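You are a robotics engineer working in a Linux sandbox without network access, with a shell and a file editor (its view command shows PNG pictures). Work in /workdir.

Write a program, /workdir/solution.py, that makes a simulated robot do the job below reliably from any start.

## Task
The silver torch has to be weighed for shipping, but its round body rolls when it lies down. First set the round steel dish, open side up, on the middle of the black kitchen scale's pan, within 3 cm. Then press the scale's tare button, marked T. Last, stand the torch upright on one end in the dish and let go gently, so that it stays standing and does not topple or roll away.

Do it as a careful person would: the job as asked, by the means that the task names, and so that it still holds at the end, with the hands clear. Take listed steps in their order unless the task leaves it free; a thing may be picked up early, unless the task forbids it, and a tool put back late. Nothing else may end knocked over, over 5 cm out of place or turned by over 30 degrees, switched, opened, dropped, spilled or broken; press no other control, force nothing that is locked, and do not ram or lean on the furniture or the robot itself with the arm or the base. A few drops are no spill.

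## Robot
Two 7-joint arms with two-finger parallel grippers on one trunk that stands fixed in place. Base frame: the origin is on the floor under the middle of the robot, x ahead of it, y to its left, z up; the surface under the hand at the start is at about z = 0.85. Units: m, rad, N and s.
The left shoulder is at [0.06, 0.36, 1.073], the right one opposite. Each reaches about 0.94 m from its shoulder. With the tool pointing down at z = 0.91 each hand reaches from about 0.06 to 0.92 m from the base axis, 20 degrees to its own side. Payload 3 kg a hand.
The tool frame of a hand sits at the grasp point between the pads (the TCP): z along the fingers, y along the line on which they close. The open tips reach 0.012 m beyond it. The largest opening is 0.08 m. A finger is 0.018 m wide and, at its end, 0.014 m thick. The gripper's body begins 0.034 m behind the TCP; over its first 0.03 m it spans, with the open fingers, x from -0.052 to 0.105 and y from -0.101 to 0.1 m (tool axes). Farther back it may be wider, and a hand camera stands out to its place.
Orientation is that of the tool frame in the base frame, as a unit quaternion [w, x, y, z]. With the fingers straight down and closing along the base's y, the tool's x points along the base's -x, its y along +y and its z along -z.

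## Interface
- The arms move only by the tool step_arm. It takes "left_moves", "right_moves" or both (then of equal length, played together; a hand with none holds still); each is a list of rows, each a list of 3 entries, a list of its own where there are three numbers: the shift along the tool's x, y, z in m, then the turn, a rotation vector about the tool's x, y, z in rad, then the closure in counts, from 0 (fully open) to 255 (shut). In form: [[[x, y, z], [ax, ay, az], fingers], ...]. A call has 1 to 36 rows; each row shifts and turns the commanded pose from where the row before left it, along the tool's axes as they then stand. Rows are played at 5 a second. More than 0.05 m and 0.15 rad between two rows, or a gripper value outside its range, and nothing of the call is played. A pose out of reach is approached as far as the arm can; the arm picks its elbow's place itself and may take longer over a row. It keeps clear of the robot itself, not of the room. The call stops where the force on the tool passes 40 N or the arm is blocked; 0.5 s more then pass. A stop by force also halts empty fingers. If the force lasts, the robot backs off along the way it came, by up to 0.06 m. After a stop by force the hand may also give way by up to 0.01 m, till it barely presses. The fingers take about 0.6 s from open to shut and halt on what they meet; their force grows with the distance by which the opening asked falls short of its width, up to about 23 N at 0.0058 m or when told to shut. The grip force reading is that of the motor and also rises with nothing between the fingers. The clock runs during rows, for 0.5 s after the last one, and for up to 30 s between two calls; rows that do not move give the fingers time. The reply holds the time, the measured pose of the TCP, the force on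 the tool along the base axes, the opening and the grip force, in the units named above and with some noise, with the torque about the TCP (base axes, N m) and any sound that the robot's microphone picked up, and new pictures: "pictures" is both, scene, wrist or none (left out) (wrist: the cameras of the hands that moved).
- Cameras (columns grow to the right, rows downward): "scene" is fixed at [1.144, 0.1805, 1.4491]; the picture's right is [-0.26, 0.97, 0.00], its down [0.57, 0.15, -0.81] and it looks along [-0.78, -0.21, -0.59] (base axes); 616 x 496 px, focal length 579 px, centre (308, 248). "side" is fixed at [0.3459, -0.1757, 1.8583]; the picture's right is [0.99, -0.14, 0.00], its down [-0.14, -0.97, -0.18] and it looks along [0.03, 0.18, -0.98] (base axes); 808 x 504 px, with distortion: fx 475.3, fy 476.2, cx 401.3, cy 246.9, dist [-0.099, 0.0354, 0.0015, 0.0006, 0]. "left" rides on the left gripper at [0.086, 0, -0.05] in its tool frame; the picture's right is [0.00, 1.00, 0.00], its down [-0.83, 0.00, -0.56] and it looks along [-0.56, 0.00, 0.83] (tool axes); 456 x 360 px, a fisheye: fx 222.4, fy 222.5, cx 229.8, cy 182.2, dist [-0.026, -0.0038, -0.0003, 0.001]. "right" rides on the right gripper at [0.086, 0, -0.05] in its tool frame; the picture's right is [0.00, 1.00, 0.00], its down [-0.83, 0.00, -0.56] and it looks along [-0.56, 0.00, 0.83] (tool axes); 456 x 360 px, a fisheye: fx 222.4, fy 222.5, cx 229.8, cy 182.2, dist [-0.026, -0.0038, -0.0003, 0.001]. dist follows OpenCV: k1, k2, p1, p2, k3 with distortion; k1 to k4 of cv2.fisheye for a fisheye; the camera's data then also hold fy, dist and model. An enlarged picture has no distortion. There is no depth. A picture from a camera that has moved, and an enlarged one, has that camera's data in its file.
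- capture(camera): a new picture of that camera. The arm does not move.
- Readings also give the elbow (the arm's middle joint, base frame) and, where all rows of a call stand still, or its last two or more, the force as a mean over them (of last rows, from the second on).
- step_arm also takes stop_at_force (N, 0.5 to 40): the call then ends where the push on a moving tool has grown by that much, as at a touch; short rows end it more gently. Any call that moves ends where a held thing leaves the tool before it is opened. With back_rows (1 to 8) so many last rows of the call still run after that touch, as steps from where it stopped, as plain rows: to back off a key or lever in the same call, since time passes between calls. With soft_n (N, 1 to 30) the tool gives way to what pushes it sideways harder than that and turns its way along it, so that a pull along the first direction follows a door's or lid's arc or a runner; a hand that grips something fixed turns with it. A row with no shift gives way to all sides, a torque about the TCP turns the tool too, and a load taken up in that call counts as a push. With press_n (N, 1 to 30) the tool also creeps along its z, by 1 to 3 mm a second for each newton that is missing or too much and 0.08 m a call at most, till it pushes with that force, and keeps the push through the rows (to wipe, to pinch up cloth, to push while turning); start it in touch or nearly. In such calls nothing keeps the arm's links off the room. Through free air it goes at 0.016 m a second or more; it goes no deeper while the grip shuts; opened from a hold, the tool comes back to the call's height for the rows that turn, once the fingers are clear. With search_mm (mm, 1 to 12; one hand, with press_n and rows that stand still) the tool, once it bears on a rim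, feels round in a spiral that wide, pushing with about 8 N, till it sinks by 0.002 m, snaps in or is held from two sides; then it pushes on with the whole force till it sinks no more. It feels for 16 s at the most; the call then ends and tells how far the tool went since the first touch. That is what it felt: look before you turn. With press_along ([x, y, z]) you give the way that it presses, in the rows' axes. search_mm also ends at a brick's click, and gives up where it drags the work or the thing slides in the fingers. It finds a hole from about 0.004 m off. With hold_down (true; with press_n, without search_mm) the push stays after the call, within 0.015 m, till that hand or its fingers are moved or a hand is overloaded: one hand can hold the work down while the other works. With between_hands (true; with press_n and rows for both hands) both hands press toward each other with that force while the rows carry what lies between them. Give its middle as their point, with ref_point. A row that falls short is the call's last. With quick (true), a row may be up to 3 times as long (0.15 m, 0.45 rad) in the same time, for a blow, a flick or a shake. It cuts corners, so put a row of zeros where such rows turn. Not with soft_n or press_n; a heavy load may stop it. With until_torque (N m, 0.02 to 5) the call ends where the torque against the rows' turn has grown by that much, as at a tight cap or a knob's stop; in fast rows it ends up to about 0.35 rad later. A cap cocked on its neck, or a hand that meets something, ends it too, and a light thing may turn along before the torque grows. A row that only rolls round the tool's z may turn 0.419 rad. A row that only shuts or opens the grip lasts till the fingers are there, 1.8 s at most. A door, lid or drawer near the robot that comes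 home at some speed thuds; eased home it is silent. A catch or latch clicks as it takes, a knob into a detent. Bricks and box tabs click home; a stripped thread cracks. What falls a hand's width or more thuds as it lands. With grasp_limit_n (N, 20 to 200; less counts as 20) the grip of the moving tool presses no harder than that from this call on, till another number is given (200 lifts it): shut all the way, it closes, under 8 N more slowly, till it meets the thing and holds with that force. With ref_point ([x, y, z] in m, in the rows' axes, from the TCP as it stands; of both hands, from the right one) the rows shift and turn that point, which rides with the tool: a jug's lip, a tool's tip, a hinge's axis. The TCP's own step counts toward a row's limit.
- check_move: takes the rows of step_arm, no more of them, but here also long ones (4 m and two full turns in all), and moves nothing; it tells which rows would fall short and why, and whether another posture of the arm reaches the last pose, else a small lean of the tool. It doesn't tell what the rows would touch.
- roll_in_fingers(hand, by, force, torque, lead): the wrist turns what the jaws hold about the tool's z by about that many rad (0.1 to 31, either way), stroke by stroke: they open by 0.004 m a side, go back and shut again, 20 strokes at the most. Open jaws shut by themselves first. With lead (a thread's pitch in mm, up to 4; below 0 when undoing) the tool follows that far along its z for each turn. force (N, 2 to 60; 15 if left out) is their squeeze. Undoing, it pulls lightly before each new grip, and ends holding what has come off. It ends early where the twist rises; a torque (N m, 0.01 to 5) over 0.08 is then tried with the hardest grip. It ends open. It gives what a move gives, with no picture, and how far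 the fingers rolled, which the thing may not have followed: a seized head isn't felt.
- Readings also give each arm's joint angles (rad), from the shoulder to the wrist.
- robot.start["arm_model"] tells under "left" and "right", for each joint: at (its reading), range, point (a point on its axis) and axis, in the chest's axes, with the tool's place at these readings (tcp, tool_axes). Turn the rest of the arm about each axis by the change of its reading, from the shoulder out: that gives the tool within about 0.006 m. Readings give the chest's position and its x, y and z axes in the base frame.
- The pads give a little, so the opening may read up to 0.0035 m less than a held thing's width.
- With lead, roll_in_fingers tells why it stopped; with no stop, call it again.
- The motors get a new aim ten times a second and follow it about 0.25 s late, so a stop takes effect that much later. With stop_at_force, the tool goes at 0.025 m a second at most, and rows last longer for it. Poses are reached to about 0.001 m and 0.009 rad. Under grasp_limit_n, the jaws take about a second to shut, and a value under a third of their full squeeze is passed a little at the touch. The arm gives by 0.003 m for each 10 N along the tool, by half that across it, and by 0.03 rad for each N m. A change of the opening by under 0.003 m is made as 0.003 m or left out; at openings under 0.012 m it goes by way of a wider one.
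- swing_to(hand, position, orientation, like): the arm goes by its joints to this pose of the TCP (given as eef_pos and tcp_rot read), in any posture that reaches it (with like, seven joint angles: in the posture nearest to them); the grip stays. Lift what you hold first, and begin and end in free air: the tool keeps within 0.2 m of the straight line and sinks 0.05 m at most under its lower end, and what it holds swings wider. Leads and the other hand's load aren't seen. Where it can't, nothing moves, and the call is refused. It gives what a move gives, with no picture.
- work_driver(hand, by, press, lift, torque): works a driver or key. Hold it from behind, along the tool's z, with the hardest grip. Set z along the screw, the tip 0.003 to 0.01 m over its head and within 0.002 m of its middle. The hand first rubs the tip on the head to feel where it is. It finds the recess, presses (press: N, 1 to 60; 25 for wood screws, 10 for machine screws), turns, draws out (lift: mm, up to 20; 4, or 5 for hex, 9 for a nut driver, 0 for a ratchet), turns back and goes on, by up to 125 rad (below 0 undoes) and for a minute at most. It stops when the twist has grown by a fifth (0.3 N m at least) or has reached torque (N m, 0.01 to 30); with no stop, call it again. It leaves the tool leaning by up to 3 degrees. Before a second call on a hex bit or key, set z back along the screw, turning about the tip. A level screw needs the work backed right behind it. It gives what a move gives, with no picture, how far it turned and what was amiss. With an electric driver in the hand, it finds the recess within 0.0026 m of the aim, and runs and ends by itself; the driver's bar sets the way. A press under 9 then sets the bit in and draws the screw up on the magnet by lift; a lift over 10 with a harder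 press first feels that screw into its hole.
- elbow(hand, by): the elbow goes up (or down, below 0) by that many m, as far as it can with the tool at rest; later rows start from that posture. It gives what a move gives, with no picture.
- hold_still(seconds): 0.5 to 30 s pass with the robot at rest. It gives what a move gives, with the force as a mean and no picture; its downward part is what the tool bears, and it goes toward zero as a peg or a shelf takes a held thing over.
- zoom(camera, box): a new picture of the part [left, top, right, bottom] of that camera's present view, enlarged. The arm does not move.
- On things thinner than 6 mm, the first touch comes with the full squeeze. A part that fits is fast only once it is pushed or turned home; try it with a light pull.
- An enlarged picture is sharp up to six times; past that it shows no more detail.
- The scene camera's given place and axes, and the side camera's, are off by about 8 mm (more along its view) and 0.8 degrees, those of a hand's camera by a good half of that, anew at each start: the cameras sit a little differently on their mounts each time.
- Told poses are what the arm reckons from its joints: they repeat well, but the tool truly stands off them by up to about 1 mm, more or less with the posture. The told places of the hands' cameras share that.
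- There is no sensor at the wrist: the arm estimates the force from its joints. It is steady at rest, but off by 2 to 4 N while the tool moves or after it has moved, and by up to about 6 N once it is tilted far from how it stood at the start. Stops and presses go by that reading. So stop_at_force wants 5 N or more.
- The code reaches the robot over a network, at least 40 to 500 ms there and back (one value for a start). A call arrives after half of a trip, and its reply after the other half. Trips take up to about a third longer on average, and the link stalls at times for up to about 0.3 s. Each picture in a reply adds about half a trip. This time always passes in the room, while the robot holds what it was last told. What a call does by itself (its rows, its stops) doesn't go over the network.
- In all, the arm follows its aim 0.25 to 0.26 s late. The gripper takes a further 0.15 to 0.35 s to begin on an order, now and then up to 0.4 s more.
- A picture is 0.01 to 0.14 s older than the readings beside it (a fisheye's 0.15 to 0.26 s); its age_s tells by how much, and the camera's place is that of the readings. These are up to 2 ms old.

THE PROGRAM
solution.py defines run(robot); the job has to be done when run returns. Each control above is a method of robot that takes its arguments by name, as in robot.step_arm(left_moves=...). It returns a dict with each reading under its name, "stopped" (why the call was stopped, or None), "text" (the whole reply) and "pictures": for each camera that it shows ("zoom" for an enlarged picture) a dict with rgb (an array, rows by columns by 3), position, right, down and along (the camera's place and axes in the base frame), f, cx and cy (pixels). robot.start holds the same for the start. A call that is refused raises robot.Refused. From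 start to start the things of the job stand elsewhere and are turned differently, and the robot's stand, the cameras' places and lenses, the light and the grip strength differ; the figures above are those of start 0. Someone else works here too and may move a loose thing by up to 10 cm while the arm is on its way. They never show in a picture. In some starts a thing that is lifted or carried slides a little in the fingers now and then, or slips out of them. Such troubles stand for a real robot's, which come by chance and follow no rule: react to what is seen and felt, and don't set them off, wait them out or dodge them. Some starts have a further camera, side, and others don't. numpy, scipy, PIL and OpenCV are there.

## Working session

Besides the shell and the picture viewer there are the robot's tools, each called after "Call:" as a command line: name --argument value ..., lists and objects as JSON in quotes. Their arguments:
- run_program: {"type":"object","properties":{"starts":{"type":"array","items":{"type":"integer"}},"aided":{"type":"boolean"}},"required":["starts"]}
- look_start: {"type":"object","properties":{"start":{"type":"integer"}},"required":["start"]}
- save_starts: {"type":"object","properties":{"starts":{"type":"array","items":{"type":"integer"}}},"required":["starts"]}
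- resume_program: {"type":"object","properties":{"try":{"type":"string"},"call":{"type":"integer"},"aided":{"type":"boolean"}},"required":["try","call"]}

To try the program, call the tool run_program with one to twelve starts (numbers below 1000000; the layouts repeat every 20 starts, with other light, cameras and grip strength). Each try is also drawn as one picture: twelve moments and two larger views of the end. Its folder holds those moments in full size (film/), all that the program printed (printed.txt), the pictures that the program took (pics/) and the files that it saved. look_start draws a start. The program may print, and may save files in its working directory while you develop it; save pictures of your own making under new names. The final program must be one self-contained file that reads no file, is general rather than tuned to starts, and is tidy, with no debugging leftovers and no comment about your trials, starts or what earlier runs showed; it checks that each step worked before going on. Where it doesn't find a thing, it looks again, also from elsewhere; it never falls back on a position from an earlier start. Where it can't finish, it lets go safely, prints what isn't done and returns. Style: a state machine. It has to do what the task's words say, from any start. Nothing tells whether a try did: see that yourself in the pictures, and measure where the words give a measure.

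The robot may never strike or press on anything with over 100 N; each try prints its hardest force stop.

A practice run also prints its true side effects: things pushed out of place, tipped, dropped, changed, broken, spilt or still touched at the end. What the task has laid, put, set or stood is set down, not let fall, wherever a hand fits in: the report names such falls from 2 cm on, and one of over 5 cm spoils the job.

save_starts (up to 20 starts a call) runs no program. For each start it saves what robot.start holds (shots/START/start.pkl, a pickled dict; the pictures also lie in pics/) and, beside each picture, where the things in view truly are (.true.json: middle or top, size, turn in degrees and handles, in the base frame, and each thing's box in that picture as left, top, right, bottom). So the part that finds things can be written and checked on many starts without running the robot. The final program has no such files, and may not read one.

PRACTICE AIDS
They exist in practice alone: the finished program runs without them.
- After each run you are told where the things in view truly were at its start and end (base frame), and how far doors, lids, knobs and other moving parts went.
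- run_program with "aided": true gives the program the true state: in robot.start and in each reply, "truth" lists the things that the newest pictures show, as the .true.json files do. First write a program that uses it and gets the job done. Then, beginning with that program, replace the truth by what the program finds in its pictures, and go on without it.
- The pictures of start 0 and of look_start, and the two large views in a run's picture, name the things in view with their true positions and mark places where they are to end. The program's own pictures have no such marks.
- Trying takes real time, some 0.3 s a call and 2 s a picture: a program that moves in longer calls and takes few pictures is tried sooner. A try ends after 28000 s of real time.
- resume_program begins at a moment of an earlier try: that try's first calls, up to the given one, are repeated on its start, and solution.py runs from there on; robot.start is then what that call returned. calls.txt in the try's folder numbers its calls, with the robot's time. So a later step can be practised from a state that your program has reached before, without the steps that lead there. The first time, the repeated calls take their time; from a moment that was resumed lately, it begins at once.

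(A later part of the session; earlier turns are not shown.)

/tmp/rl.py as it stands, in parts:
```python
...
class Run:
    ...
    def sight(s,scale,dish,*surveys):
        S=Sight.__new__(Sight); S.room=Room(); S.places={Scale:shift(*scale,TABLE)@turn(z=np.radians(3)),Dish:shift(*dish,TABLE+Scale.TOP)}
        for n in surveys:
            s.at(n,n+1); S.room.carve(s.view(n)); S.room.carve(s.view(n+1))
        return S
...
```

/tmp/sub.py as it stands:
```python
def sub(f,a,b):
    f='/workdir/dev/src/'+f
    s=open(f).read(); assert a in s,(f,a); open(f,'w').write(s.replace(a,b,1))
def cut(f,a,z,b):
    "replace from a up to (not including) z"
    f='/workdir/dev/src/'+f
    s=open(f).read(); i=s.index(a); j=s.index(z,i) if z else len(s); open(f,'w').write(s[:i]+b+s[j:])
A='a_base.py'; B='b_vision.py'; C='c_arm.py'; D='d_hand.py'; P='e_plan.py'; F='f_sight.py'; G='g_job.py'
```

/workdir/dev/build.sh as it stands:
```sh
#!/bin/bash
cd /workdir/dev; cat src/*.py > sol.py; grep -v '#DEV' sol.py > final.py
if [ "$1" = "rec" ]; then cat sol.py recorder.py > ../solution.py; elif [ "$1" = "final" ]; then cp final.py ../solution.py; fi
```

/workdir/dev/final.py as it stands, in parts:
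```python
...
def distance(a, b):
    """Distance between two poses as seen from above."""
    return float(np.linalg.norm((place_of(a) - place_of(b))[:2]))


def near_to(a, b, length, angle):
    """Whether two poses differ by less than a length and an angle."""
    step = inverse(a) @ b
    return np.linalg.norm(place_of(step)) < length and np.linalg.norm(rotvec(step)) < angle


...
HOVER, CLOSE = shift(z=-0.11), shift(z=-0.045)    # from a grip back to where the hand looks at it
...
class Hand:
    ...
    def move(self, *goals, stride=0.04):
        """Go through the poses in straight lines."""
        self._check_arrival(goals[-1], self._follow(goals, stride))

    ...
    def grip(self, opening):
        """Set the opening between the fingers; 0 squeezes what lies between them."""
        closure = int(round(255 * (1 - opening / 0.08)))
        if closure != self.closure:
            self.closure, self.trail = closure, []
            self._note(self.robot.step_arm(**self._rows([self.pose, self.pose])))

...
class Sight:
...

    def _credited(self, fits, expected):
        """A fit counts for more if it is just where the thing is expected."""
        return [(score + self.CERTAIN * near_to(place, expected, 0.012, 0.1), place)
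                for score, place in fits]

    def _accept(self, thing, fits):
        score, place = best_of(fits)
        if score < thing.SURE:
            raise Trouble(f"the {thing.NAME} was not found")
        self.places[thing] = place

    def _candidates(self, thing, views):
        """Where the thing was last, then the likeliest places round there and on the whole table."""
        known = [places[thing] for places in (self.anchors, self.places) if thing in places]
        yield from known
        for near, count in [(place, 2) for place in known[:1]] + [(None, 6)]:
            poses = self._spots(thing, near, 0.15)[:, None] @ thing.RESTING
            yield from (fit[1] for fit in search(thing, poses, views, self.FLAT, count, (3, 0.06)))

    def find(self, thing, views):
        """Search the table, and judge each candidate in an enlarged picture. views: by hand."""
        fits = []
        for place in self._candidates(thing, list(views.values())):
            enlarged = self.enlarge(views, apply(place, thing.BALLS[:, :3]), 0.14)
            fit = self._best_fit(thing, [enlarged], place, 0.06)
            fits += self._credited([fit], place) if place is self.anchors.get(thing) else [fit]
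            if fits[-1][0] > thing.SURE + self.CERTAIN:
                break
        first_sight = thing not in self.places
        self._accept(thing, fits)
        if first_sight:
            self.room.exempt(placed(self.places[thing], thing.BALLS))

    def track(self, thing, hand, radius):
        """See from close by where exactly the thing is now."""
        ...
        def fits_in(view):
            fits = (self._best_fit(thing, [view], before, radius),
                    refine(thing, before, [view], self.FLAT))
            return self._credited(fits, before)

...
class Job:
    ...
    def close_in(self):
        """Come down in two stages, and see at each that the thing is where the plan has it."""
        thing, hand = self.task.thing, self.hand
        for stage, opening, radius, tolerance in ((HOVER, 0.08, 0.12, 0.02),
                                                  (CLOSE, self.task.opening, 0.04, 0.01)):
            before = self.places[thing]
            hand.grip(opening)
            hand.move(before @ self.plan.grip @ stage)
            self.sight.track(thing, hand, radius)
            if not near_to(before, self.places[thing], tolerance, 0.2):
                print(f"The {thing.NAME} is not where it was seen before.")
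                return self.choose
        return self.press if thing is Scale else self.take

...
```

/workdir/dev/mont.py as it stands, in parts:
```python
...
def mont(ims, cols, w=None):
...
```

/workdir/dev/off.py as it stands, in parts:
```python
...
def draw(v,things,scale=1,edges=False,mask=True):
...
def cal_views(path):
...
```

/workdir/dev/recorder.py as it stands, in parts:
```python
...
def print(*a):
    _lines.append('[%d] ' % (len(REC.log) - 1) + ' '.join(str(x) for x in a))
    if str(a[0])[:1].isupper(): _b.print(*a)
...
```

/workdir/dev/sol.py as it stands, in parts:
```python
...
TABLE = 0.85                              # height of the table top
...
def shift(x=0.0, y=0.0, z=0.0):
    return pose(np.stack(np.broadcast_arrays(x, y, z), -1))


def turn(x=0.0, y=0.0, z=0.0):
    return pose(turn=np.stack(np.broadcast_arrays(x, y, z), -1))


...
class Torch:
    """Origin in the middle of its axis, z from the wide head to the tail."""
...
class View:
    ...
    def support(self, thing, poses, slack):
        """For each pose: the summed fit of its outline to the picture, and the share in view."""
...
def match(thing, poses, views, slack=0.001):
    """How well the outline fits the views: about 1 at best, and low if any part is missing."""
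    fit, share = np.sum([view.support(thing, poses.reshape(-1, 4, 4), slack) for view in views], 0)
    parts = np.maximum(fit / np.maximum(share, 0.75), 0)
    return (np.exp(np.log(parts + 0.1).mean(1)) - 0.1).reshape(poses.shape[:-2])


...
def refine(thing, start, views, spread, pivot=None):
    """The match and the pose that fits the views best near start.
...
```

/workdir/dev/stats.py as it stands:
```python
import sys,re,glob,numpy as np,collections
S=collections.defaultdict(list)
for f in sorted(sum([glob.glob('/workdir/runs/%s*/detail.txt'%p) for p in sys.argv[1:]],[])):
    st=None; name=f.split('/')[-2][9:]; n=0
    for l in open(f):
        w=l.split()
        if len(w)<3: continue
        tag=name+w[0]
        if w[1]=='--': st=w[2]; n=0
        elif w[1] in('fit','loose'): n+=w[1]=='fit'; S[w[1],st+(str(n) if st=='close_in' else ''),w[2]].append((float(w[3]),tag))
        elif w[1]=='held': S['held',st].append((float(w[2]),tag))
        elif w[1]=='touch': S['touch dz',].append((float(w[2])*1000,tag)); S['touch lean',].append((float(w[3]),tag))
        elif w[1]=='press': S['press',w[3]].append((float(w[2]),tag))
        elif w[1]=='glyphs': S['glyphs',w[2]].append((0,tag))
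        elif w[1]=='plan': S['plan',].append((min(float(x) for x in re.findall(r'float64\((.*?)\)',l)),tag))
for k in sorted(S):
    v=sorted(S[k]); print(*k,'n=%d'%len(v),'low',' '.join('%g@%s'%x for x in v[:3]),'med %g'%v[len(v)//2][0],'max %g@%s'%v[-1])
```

Call:
run_program --starts '[1392,1493,1897]'

```text
start 1392: the program ran to its end; ended at 284 s after 169 calls; force stops 0; side effects: none; picture: runs/022_start1392/film.png
truly, at the start (base frame, m): steel parts dish middle [0.455, 0.032, 0.871], turned -179.0 degrees; kitchen scale pan top [0.678, 0.181, 0.868], turned -87.0 degrees; kitchen scale tare button middle [0.577, 0.12, 0.869], slid to -0.0 (shut 0.0, open 0.002); torch middle [0.397, -0.237, 0.872], turned 8.0 degrees; parts dish top [0.455, 0.032, 0.864], turned -179.0 degrees; lid middle [0.59, -0.41, 1.06], turned -70.0 degrees; pen middle [0.64, 0.32, 0.855], turned -10.0 degrees; kitchen scale middle [0.66, 0.18, 0.859], turned -87.0 degrees; ink pad middle [0.64, -0.09, 0.858], turned -94.0 degrees; index card middle [0.58, -0.27, 0.851], turned -85.0 degrees; rubber stamp middle [0.58, 0.01, 0.889], turned -82.0 degrees; grey laptop right key middle [0.675, 0.473, 0.873], slid to -0.0 (shut 0.0, open 0.002); water bottle middle [0.59, -0.41, 0.956], turned -70.0 degrees; grey laptop end key middle [0.693, 0.473, 0.873], slid to -0.0 (shut 0.0, open 0.002); grey laptop down key middle [0.675, 0.491, 0.873], slid to -0.0 (shut 0.0, open 0.002); grey laptop pgdn key middle [0.71, 0.473, 0.873], slid to -0.0 (shut 0.0, open 0.002)
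truly, at the end (base frame, m): steel parts dish middle [0.679, 0.18, 0.889], turned -178.0 degrees; kitchen scale pan top [0.678, 0.181, 0.868], turned -87.0 degrees; kitchen scale tare button middle [0.577, 0.12, 0.869], slid to -0.0 (shut 0.0, open 0.002); torch middle [0.669, 0.184, 0.964], turned -61.0 degrees; parts dish top [0.679, 0.18, 0.882], turned -178.0 degrees; lid middle [0.59, -0.41, 1.06], turned -70.0 degrees; water bottle middle [0.59, -0.41, 0.956], turned -70.0 degrees; index card middle [0.58, -0.27, 0.851], turned -85.0 degrees; pen middle [0.64, 0.32, 0.855], turned -10.0 degrees; kitchen scale middle [0.66, 0.18, 0.859], turned -87.0 degrees; ink pad middle [0.64, -0.09, 0.858], turned -94.0 degrees; rubber stamp middle [0.58, 0.01, 0.889], turned -82.0 degrees
truly, parts that move: kitchen scale tare button slides from 0 (shut) to 2 (open) mm: -0 at the start, -0 to 1.4 on the way, -0 at the end; grey laptop right key slides from 0 (shut) to 2 (open) mm: -0 at the start, -0 to -0 on the way, -0 at the end; grey laptop end key slides from 0 (shut) to 2 (open) mm: -0 at the start, -0 to -0 on the way, -0 at the end; grey laptop down key slides from 0 (shut) to 2 (open) mm: -0 at the start, -0 to -0 on the way, -0 at the end; grey laptop pgdn key slides from 0 (shut) to 2 (open) mm: -0 at the start, -0 to -0 on the way, -0 at the end; grey laptop pgup key slides from 0 (shut) to 2 (open) mm: -0 at the start, -0 to -0 on the way, -0 at the end; right cupboard right door turns from 0 (shut) to 100 (open) degrees: 0 at the start, 0 to 0 on the way, 0 at the end; grey laptop shift key slides from 0 (shut) to 2 (open) mm: -0 at the start, -0 to -0 on the way, -0 at the end
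The torch is not where it was seen before.
The torch is not where it was seen before.
The torch is not where it was seen before.
The torch is not where it was seen before.
The torch is not where it was seen before.
The torch is not where it was seen before.
The torch is not where it was seen before.
The torch is not where it was seen before.
Done: the dish is on the pan, the scale is tared and the torch stands in the dish.

start 1493: the program ran to its end; ended at 194 s after 88 calls; force stops 0; side effects: none; picture: runs/022_start1493/film.png
truly, at the start (base frame, m): steel parts dish middle [0.391, 0.077, 0.871], turned -112.0 degrees; kitchen scale pan top [0.678, 0.081, 0.868], turned -87.0 degrees; kitchen scale tare button middle [0.577, 0.021, 0.869], slid to -0.0 (shut 0.0, open 0.002); torch middle [0.469, -0.224, 0.872], turned -71.0 degrees; parts dish top [0.391, 0.077, 0.864], turned -112.0 degrees; pen middle [0.64, 0.22, 0.855], turned -10.0 degrees; grey laptop right key middle [0.675, 0.373, 0.873], slid to -0.0 (shut 0.0, open 0.002); grey laptop down key middle [0.675, 0.391, 0.873], slid to -0.0 (shut 0.0, open 0.002); grey laptop end key middle [0.692, 0.373, 0.873], slid to -0.0 (shut 0.0, open 0.002); rubber stamp middle [0.58, -0.09, 0.889], turned -82.0 degrees; grey laptop up key middle [0.674, 0.409, 0.873], slid to -0.0 (shut 0.0, open 0.002); grey laptop pgdn key middle [0.71, 0.373, 0.873], slid to -0.0 (shut 0.0, open 0.002); grey laptop shift key middle [0.692, 0.407, 0.873], slid to -0.0 (shut 0.0, open 0.002); grey laptop left key middle [0.674, 0.427, 0.873], slid to -0.0 (shut 0.0, open 0.002); grey laptop pgup key middle [0.728, 0.374, 0.873], slid to -0.0 (shut 0.0, open 0.002); grey laptop enter key middle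 [0.71, 0.402, 0.873], slid to -0.0 (shut 0.0, open 0.002)
truly, at the end (base frame, m): steel parts dish middle [0.681, 0.077, 0.889], turned -86.0 degrees; kitchen scale pan top [0.678, 0.081, 0.868], turned -87.0 degrees; kitchen scale tare button middle [0.577, 0.021, 0.869], slid to -0.0 (shut 0.0, open 0.002); torch middle [0.682, 0.075, 0.964], turned 49.0 degrees; parts dish top [0.681, 0.077, 0.882], turned -86.0 degrees; lid middle [0.59, -0.51, 1.06], turned -70.0 degrees; rubber stamp middle [0.58, -0.09, 0.889], turned -82.0 degrees; index card middle [0.58, -0.37, 0.851], turned -85.0 degrees; ink pad middle [0.64, -0.19, 0.858], turned -94.0 degrees; demo flyer middle [0.435, 0.47, 0.85], its own corners [[0.35, 0.373, 0.85], [0.498, 0.358, 0.85], [0.52, 0.567, 0.85], [0.372, 0.582, 0.85]], 100% lying open; pen middle [0.64, 0.22, 0.855], turned -10.0 degrees; water bottle middle [0.59, -0.51, 0.956], turned -70.0 degrees; grey laptop right key middle [0.675, 0.373, 0.873], slid to -0.0 (shut 0.0, open 0.002); grey laptop down key middle [0.675, 0.391, 0.873], slid to -0.0 (shut 0.0, open 0.002); grey laptop up key middle [0.674, 0.409, 0.873], slid to -0.0 (shut 0.0, open 0.002); grey laptop end key middle [0.692, 0.373, 0.873], slid to -0.0 (shut 0.0, open 0.002)
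truly, parts that move: kitchen scale tare button slides from 0 (shut) to 2 (open) mm: -0 at the start, -0 to 1.5 on the way, -0 at the end; grey laptop right key slides from 0 (shut) to 2 (open) mm: -0 at the start, -0 to -0 on the way, -0 at the end; grey laptop down key slides from 0 (shut) to 2 (open) mm: -0 at the start, -0 to -0 on the way, -0 at the end; grey laptop end key slides from 0 (shut) to 2 (open) mm: -0 at the start, -0 to -0 on the way, -0 at the end; grey laptop up key slides from 0 (shut) to 2 (open) mm: -0 at the start, -0 to -0 on the way, -0 at the end; grey laptop pgdn key slides from 0 (shut) to 2 (open) mm: -0 at the start, -0 to -0 on the way, -0 at the end; grey laptop shift key slides from 0 (shut) to 2 (open) mm: -0 at the start, -0 to -0 on the way, -0 at the end; grey laptop left key slides from 0 (shut) to 2 (open) mm: -0 at the start, -0 to -0 on the way, -0 at the end
Done: the dish is on the pan, the scale is tared and the torch stands in the dish.

start 1897: the program ran to its end; ended at 231 s after 109 calls; force stops 0; side effects: none; picture: runs/022_start1897/film.png
truly, at the start (base frame, m): steel parts dish middle [0.363, 0.098, 0.871], turned -90.0 degrees; kitchen scale pan top [0.628, 0.081, 0.868], turned -87.0 degrees; kitchen scale tare button middle [0.527, 0.02, 0.869], slid to -0.0 (shut 0.0, open 0.002); torch middle [0.341, -0.342, 0.872], turned -113.0 degrees; parts dish top [0.363, 0.098, 0.864], turned -90.0 degrees; lid middle [0.54, -0.51, 1.06], turned -70.0 degrees; water bottle middle [0.54, -0.51, 0.956], turned -70.0 degrees; index card middle [0.53, -0.37, 0.851], turned -85.0 degrees; ink pad middle [0.59, -0.19, 0.858], turned -94.0 degrees; pen middle [0.59, 0.22, 0.855], turned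 -10.0 degrees; pencil middle [0.773, -0.167, 0.927], turned -90.0 degrees; kitchen scale middle [0.61, 0.08, 0.859], turned -87.0 degrees; pencil middle [0.787, -0.167, 0.927], turned -90.0 degrees; grey laptop right key middle [0.625, 0.373, 0.873], slid to -0.0 (shut 0.0, open 0.002); rubber stamp middle [0.53, -0.09, 0.889], turned -82.0 degrees; grey laptop end key middle [0.643, 0.373, 0.873], slid to -0.0 (shut 0.0, open 0.002)
truly, at the end (base frame, m): steel parts dish middle [0.625, 0.079, 0.889], turned -130.0 degrees; kitchen scale pan top [0.628, 0.081, 0.868], turned -87.0 degrees; kitchen scale tare button middle [0.527, 0.02, 0.869], slid to -0.0 (shut 0.0, open 0.002); torch middle [0.617, 0.074, 0.964], turned 47.0 degrees; parts dish top [0.625, 0.079, 0.882], turned -130.0 degrees; lid middle [0.54, -0.51, 1.06], turned -70.0 degrees; rubber stamp middle [0.53, -0.09, 0.889], turned -82.0 degrees; ink pad middle [0.59, -0.19, 0.858], turned -94.0 degrees; index card middle [0.53, -0.37, 0.851], turned -85.0 degrees; pen middle [0.59, 0.22, 0.855], turned -10.0 degrees; water bottle middle [0.54, -0.51, 0.956], turned -70.0 degrees; demo flyer middle [0.385, 0.47, 0.85], its own corners [[0.301, 0.373, 0.85], [0.448, 0.358, 0.85], [0.47, 0.567, 0.85], [0.322, 0.582, 0.85]], 100% lying open; grey laptop right key middle [0.625, 0.373, 0.873], slid to -0.0 (shut 0.0, open 0.002); grey laptop down key middle [0.625, 0.391, 0.873], slid to -0.0 (shut 0.0, open 0.002); grey laptop end key middle [0.643, 0.373, 0.873], slid to -0.0 (shut 0.0, open 0.002); grey laptop up key middle [0.624, 0.409, 0.873], slid to -0.0 (shut 0.0, open 0.002)
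truly, parts that move: kitchen scale tare button slides from 0 (shut) to 2 (open) mm: -0 at the start, -0 to 1.5 on the way, -0 at the end; grey laptop right key slides from 0 (shut) to 2 (open) mm: -0 at the start, -0 to -0 on the way, -0 at the end; grey laptop end key slides from 0 (shut) to 2 (open) mm: -0 at the start, -0 to -0 on the way, -0 at the end; grey laptop down key slides from 0 (shut) to 2 (open) mm: -0 at the start, -0 to -0 on the way, -0 at the end; grey laptop up key slides from 0 (shut) to 2 (open) mm: -0 at the start, -0 to -0 on the way, -0 at the end; grey laptop space key slides from 0 (shut) to 2 (open) mm: -0 at the start, -0 to -0 on the way, -0 at the end; grey laptop left key slides from 0 (shut) to 2 (open) mm: -0 at the start, -0 to -0 on the way, -0 at the end; grey laptop alt key slides from 0 (shut) to 2 (open) mm: -0 at the start, -0 to -0 on the way, -0 at the end
Done: the dish is on the pan, the scale is tared and the torch stands in the dish.
```

```bash
cd /workdir; awk '/-- press/{p=1} p' runs/022_start1392/detail.txt | grep -v "^.* loose" | sed 's/np.float64//g; s/array//g' | cut -c1-150 | head -75
```

```text
[46] -- press
[48] press 0.8813 True
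[48] -- survey
[57] fit scale 0.7 [0.677 0.178 0.85 ] 0.0
[58] fit dish 0.79 [0.676 0.177 0.868] 0.0
[59] fit torch 0.58 [ 0.396 -0.237  0.869] 1.61
[60] -- choose
[60] gap 0.0062 [ 0.43 -0.16  0.85]
[60] -- approach
[60] plan [(26.3), (31.7)] [-1.1 -0.7  1.9  1.4  0.5  1.4  1. ] [-0.001  0.     0.015] [(0.48, 0.34, 0.92, -65), (0.48, 0.34, 1.01, -65), (0.68, 0.18,
[63] -- close_in
[65] fit torch 0.61 [ 0.394 -0.238  0.869] 1.61
[65] track [0.61, 0.61] [([ 0.394, -0.238,  0.869]), ([ 0.394, -0.238,  0.869])]
[68] fit torch 0.59 [ 0.405 -0.236  0.869] 1.61
[68] track [0.59, 0.59] [([ 0.405, -0.236,  0.869]), ([ 0.405, -0.236,  0.869])]
[68] The torch is not where it was seen before.
[68] -- choose
[68] gap 0.0062 [ 0.43 -0.16  0.85]
[68] -- approach
[68] plan [(24.6), (28.5)] [-1.1 -0.7  1.9  1.4  0.5  1.4  1. ] [-0.001  0.     0.015] [(0.48, 0.34, 0.92, -65), (0.48, 0.34, 1.01, -65), (0.68, 0.18,
[72] -- close_in
[75] fit torch 0.61 [ 0.394 -0.239  0.869] 1.61
[75] track [0.61, 0.61] [([ 0.394, -0.239,  0.869]), ([ 0.394, -0.239,  0.869])]
[78] fit torch 0.57 [ 0.406 -0.236  0.869] 1.61
[78] track [0.57, 0.57] [([ 0.406, -0.236,  0.869]), ([ 0.406, -0.236,  0.869])]
[78] The torch is not where it was seen before.
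[78] -- choose
[78] gap 0.0062 [ 0.43 -0.16  0.85]
[78] -- approach
[78] plan [(24.6), (28.4)] [-1.1 -0.7  1.9  1.4  0.5  1.4  1. ] [-0.001  0.     0.015] [(0.48, 0.34, 0.92, -65), (0.48, 0.34, 1.01, -65), (0.68, 0.18,
[82] -- close_in
[85] fit torch 0.6 [ 0.394 -0.238  0.869] 1.61
[85] track [0.6, 0.6] [([ 0.394, -0.238,  0.869]), ([ 0.394, -0.238,  0.869])]
[88] fit torch 0.59 [ 0.406 -0.235  0.869] 1.61
[88] track [0.59, 0.57] [([ 0.406, -0.235,  0.869]), ([ 0.395, -0.237,  0.869])]
[88] The torch is not where it was seen before.
[88] -- choose
[88] gap 0.0062 [ 0.43 -0.16  0.85]
[88] -- approach
[88] plan [(24.5), (28.1)] [-1.1 -0.7  1.9  1.4  0.5  1.4  1. ] [-0.001  0.     0.015] [(0.48, 0.34, 0.92, -65), (0.48, 0.34, 1.01, -65), (0.68, 0.18,
[92] -- close_in
[95] fit torch 0.63 [ 0.395 -0.238  0.869] 1.61
[95] track [0.63, 0.64] [([ 0.395, -0.238,  0.869]), ([ 0.394, -0.238,  0.869])]
[98] fit torch 0.6 [ 0.405 -0.236  0.869] 1.61
[98] track [0.6, 0.55] [([ 0.405, -0.236,  0.869]), ([ 0.395, -0.238,  0.869])]
[98] The torch is not where it was seen before.
[98] -- choose
[98] gap 0.0062 [ 0.43 -0.16  0.85]
[98] -- approach
[98] plan [(24.6), (28.5)] [-1.1 -0.7  1.9  1.4  0.5  1.4  1. ] [-0.001  0.     0.015] [(0.48, 0.34, 0.92, -65), (0.48, 0.34, 1.01, -65), (0.68, 0.18,
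[102] -- close_in
[105] fit torch 0.63 [ 0.395 -0.238  0.869] 1.61
[105] track [0.63, 0.63] [([ 0.395, -0.238,  0.869]), ([ 0.395, -0.238,  0.869])]
[108] fit torch 0.61 [ 0.405 -0.236  0.869] 1.61
[108] track [0.61, 0.6] [([ 0.405, -0.236,  0.869]), ([ 0.395, -0.238,  0.869])]
[108] The torch is not where it was seen before.
[108] -- choose
[108] gap 0.0062 [ 0.43 -0.16  0.85]
[108] -- approach
[108] plan [(24.6), (28.5)] [-1.1 -0.7  1.9  1.4  0.5  1.4  1. ] [-0.001  0.     0.015] [(0.48, 0.34, 0.92, -65), (0.48, 0.34, 1.01, -65), (0.68, 0.18
[112] -- close_in
[115] fit torch 0.65 [ 0.395 -0.238  0.869] 1.61
[115] track [0.65, 0.65] [([ 0.395, -0.238,  0.869]), ([ 0.395, -0.238,  0.869])]
[118] fit torch 0.6 [ 0.405 -0.236  0.869] 1.61
[118] track [0.6, 0.5] [([ 0.405, -0.236,  0.869]), ([ 0.402, -0.236,  0.869])]
[118] The torch is not where it was seen before.
[118] -- choose
[118] gap 0.0062 [ 0.43 -0.16  0.85]
[118] -- approach
[118] plan [(24.6), (28.5)] [-1.1 -0.7  1.9  1.4  0.5  1.4  1. ] [-0.001  0.     0.015] [(0.48, 0.34, 0.92, -65), (0.48, 0.34, 1.01, -65), (0.68, 0.18
[122] -- close_in
[125] fit torch 0.56 [ 0.395 -0.238  0.869] 1.61
[125] track [0.56, 0.56] [([ 0.395, -0.238,  0.869]), ([ 0.395, -0.238,  0.869])]
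[128] fit torch 0.59 [ 0.405 -0.236  0.869] 1.61
[128] track [0.59, 0.59] [([ 0.405, -0.236,  0.869]), ([ 0.405, -0.236,  0.869])]
```

```bash
cd /tmp; cat > t6.py <<'E'
import sys; sys.path.insert(0,'/workdir/dev')
from off import *
ims=[]
for i,k,v,T in cal_views('/workdir/runs/022_start1392'):
    if i in (65,68):
        P=shift(0.396,-0.238,TABLE)@turn(z=np.radians(188))@Torch.LYING
        s,P=refine(Torch,P,[v],(0.0003,0.002,0,0,0,0.02))
        for d in np.arange(-0.012,0.0161,0.004):
            Q=P@shift(z=-d); f,sh=v.support(Torch,Q[None],0.001); print(i,round(d,3),round(float(match(Torch,Q,[v])),2),f[0].round(2),sh[0].round(1))
        ims.append(draw(v,[(Torch,P)],1.4)); 
cv2.imwrite('/tmp/x.png',mont(ims,2))
E
python t6.py
```

```text
65 -0.012 0.28 [0.36 0.52 0.4  0.62 0.17 0.33 0.  ] [1. 1. 1. 1. 1. 1. 1.]
65 -0.008 0.27 [0.54 0.61 0.52 0.68 0.25 0.02 0.  ] [1. 1. 1. 1. 1. 1. 1.]
65 -0.004 0.36 [0.63 0.58 0.64 0.69 0.29 0.16 0.04] [1. 1. 1. 1. 1. 1. 1.]
65 0.0 0.61 [0.63 0.64 0.71 0.71 0.24 0.83 0.68] [1. 1. 1. 1. 1. 1. 1.]
65 0.004 0.5 [0.56 0.66 0.6  0.74 0.26 0.53 0.29] [1. 1. 1. 1. 1. 1. 1.]
65 0.008 0.36 [0.53 0.65 0.57 0.71 0.17 0.04 0.36] [1. 1. 1. 1. 1. 1. 1.]
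65 0.012 0.27 [ 0.58  0.62  0.5   0.71  0.29 -0.06 -0.06] [1. 1. 1. 1. 1. 1. 1.]
65 0.016 0.28 [ 0.6   0.56  0.5   0.66  0.42 -0.05 -0.15] [1. 1. 1. 1. 1. 1. 1.]
68 -0.012 0.28 [0.33 0.38 0.21 0.4  0.35 0.69 0.  ] [1. 1. 1. 1. 1. 1. 1.]
68 -0.008 0.35 [0.44 0.49 0.39 0.48 0.42 0.68 0.  ] [1. 1. 1. 1. 1. 1. 1.]
68 -0.004 0.35 [0.54 0.41 0.38 0.46 0.45 0.71 0.  ] [1. 1. 1. 1. 1. 1. 1.]
68 0.0 0.53 [0.59 0.52 0.39 0.54 0.54 0.49 0.68] [1. 1. 1. 1. 1. 1. 1.]
68 0.004 0.36 [0.52 0.46 0.35 0.51 0.54 0.58 0.  ] [1. 1. 1. 1. 1. 1. 1.]
68 0.008 0.48 [0.57 0.5  0.56 0.51 0.65 0.84 0.1 ] [1. 1. 1. 1. 1. 1. 1.]
68 0.012 0.49 [0.55 0.51 0.68 0.52 0.69 0.71 0.11] [1. 1. 1. 1. 1. 1. 1.]
68 0.016 0.44 [0.58 0.45 0.66 0.49 0.73 0.4  0.11] [1. 1. 1. 1. 1. 1. 1.]
```

View /tmp/x.png

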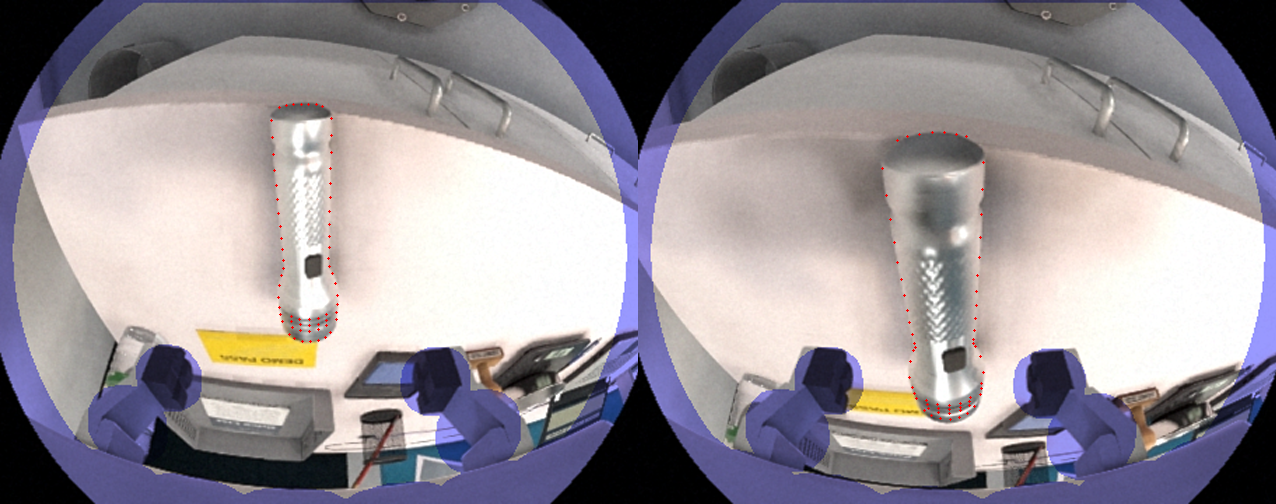

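```bash
cd /tmp; cat > e2.py <<'E'
from sub import *
cut(F,'    def _credited(','    def _accept','''    def _credited(self, fit, expected):
        """A fit counts for more, the closer it is to where the thing is expected."""
        score, place = fit
        closeness = 1 - (distance(place, expected) / 0.012) ** 2
        return score + self.CERTAIN * closeness * near_to(place, expected, 0.012, 0.1), place

''')
sub(F,"fits += self._credited([fit], place) if place is self.anchors.get(thing) else [fit]","fits.append(self._credited(fit, place) if place is self.anchors.get(thing) else fit)")
sub(F,"refine(thing, before, [view], self.FLAT))","refine(thing, before, [view], np.multiply(self.FLAT, 0.5)))")
sub(F,"return self._credited(fits, before)","return [self._credited(fit, before) for fit in fits]")
sub(F,'"""Where the thing was last, then the likeliest places round there and on the whole table."""','"""Where the thing was last, then the likeliest places round there, then anywhere."""')
cut(G,'        for stage, opening, radius, tolerance','        return self.press if','''        for stage, opening, radius in ((HOVER, 0.08, 0.12), (CLOSE, self.task.opening, 0.04)):
            hand.grip(opening)
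            hand.move(self.places[thing] @ self.plan.grip @ stage)
            self.sight.track(thing, hand, radius)
            if not near_to(self.task.start, self.places[thing], 0.02, 0.2):
                print(f"The {thing.NAME} is not where it was seen before.")
                self.setbacks += stage is CLOSE
                return self.choose
''')
E
python e2.py; cd /workdir; dev/build.sh rec; awk 'length>100 {print FILENAME": "FNR}' dev/final.py; python dev/stats.py 017 019 022 | cut -c1-170
```

```text
fit close_in1 dish n=15 low 0.6@72[25] 0.62@1493[15] 0.66@72[15] med 0.73 max 0.82@73[16]
fit close_in1 scale n=12 low 0.6@1493[43] 0.68@1392[43] 0.69@78[44] med 0.73 max 0.76@74[43]
fit close_in1 torch n=26 low 0.38@71[66] 0.41@78[66] 0.42@74[90] med 0.56 max 0.65@1392[115]
fit close_in2 dish n=14 low 0.58@1392[18] 0.62@76[24] 0.62@78[18] med 0.71 max 0.89@79[18]
fit close_in2 scale n=12 low 0.54@76[54] 0.55@1392[46] 0.55@71[47] med 0.57 max 0.74@1493[46]
fit close_in2 torch n=26 low 0.32@74[93] 0.39@75[87] 0.42@72[139] med 0.56 max 0.62@71[67]
fit close_in3 torch n=2 low 0.4@75[88] 0.44@71[70] med 0.44 max 0.44@71[70]
fit survey dish n=58 low 0.5@1897[71] 0.51@1897[108] 0.52@77[89] med 0.74 max 0.91@78[8]
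fit survey scale n=57 low 0.64@1897[70] 0.65@1897[107] 0.65@1897[41] med 0.7 max 0.89@74[6]
fit survey torch n=144 low 0.08@74[108] 0.1@72[94] 0.11@72[98] med 0.32 max 0.7@75[122]
glyphs 2 n=24 low 0@71[10] 0@71[61] 0@72[101] med 0 max 0@79[77]
glyphs 4 n=18 low 0@71[39] 0@71[91] 0@72[160] med 0 max 0@79[55]
held align n=24 low 0.6@75[30] 0.61@76[30] 0.65@74[23] med 0.83 max 0.92@79[142]
held carry n=24 low 0.57@75[28] 0.63@74[21] 0.64@79[38] med 0.83 max 0.96@74[123]
held set_down n=24 low 0.62@75[32] 0.62@76[32] 0.65@79[42] med 0.87 max 0.94@79[144]
loose close_in1 torch n=5 low 0.22@74[65] 0.26@74[90] 0.34@76[79] med 0.34 max 0.44@73[67]
loose close_in2 torch n=5 low 0.18@1897[89] 0.3@74[93] 0.31@74[68] med 0.31 max 0.36@77[70]
loose survey torch n=182 low 0.02@1897[49] 0.03@75[77] 0.04@74[108] med 0.24 max 0.48@75[45]
plan n=53 low 4.5@76[46] 4.6@1392[38] 4.6@1493[38] med 24.6 max 47.9@73[11]
press True n=12 low 0.8806@1897[61] 0.8811@1493[48] 0.8811@71[49] med 0.8813 max 0.8819@79[65]
touch dz n=25 low -2@75[32] -1@77[27] -0.7@71[26] med 1 max 3.3@71[78]
touch lean n=25 low 0@79[144] 0@79[90] 0.001@1392[157] med 0.005 max 0.021@71[78]
```

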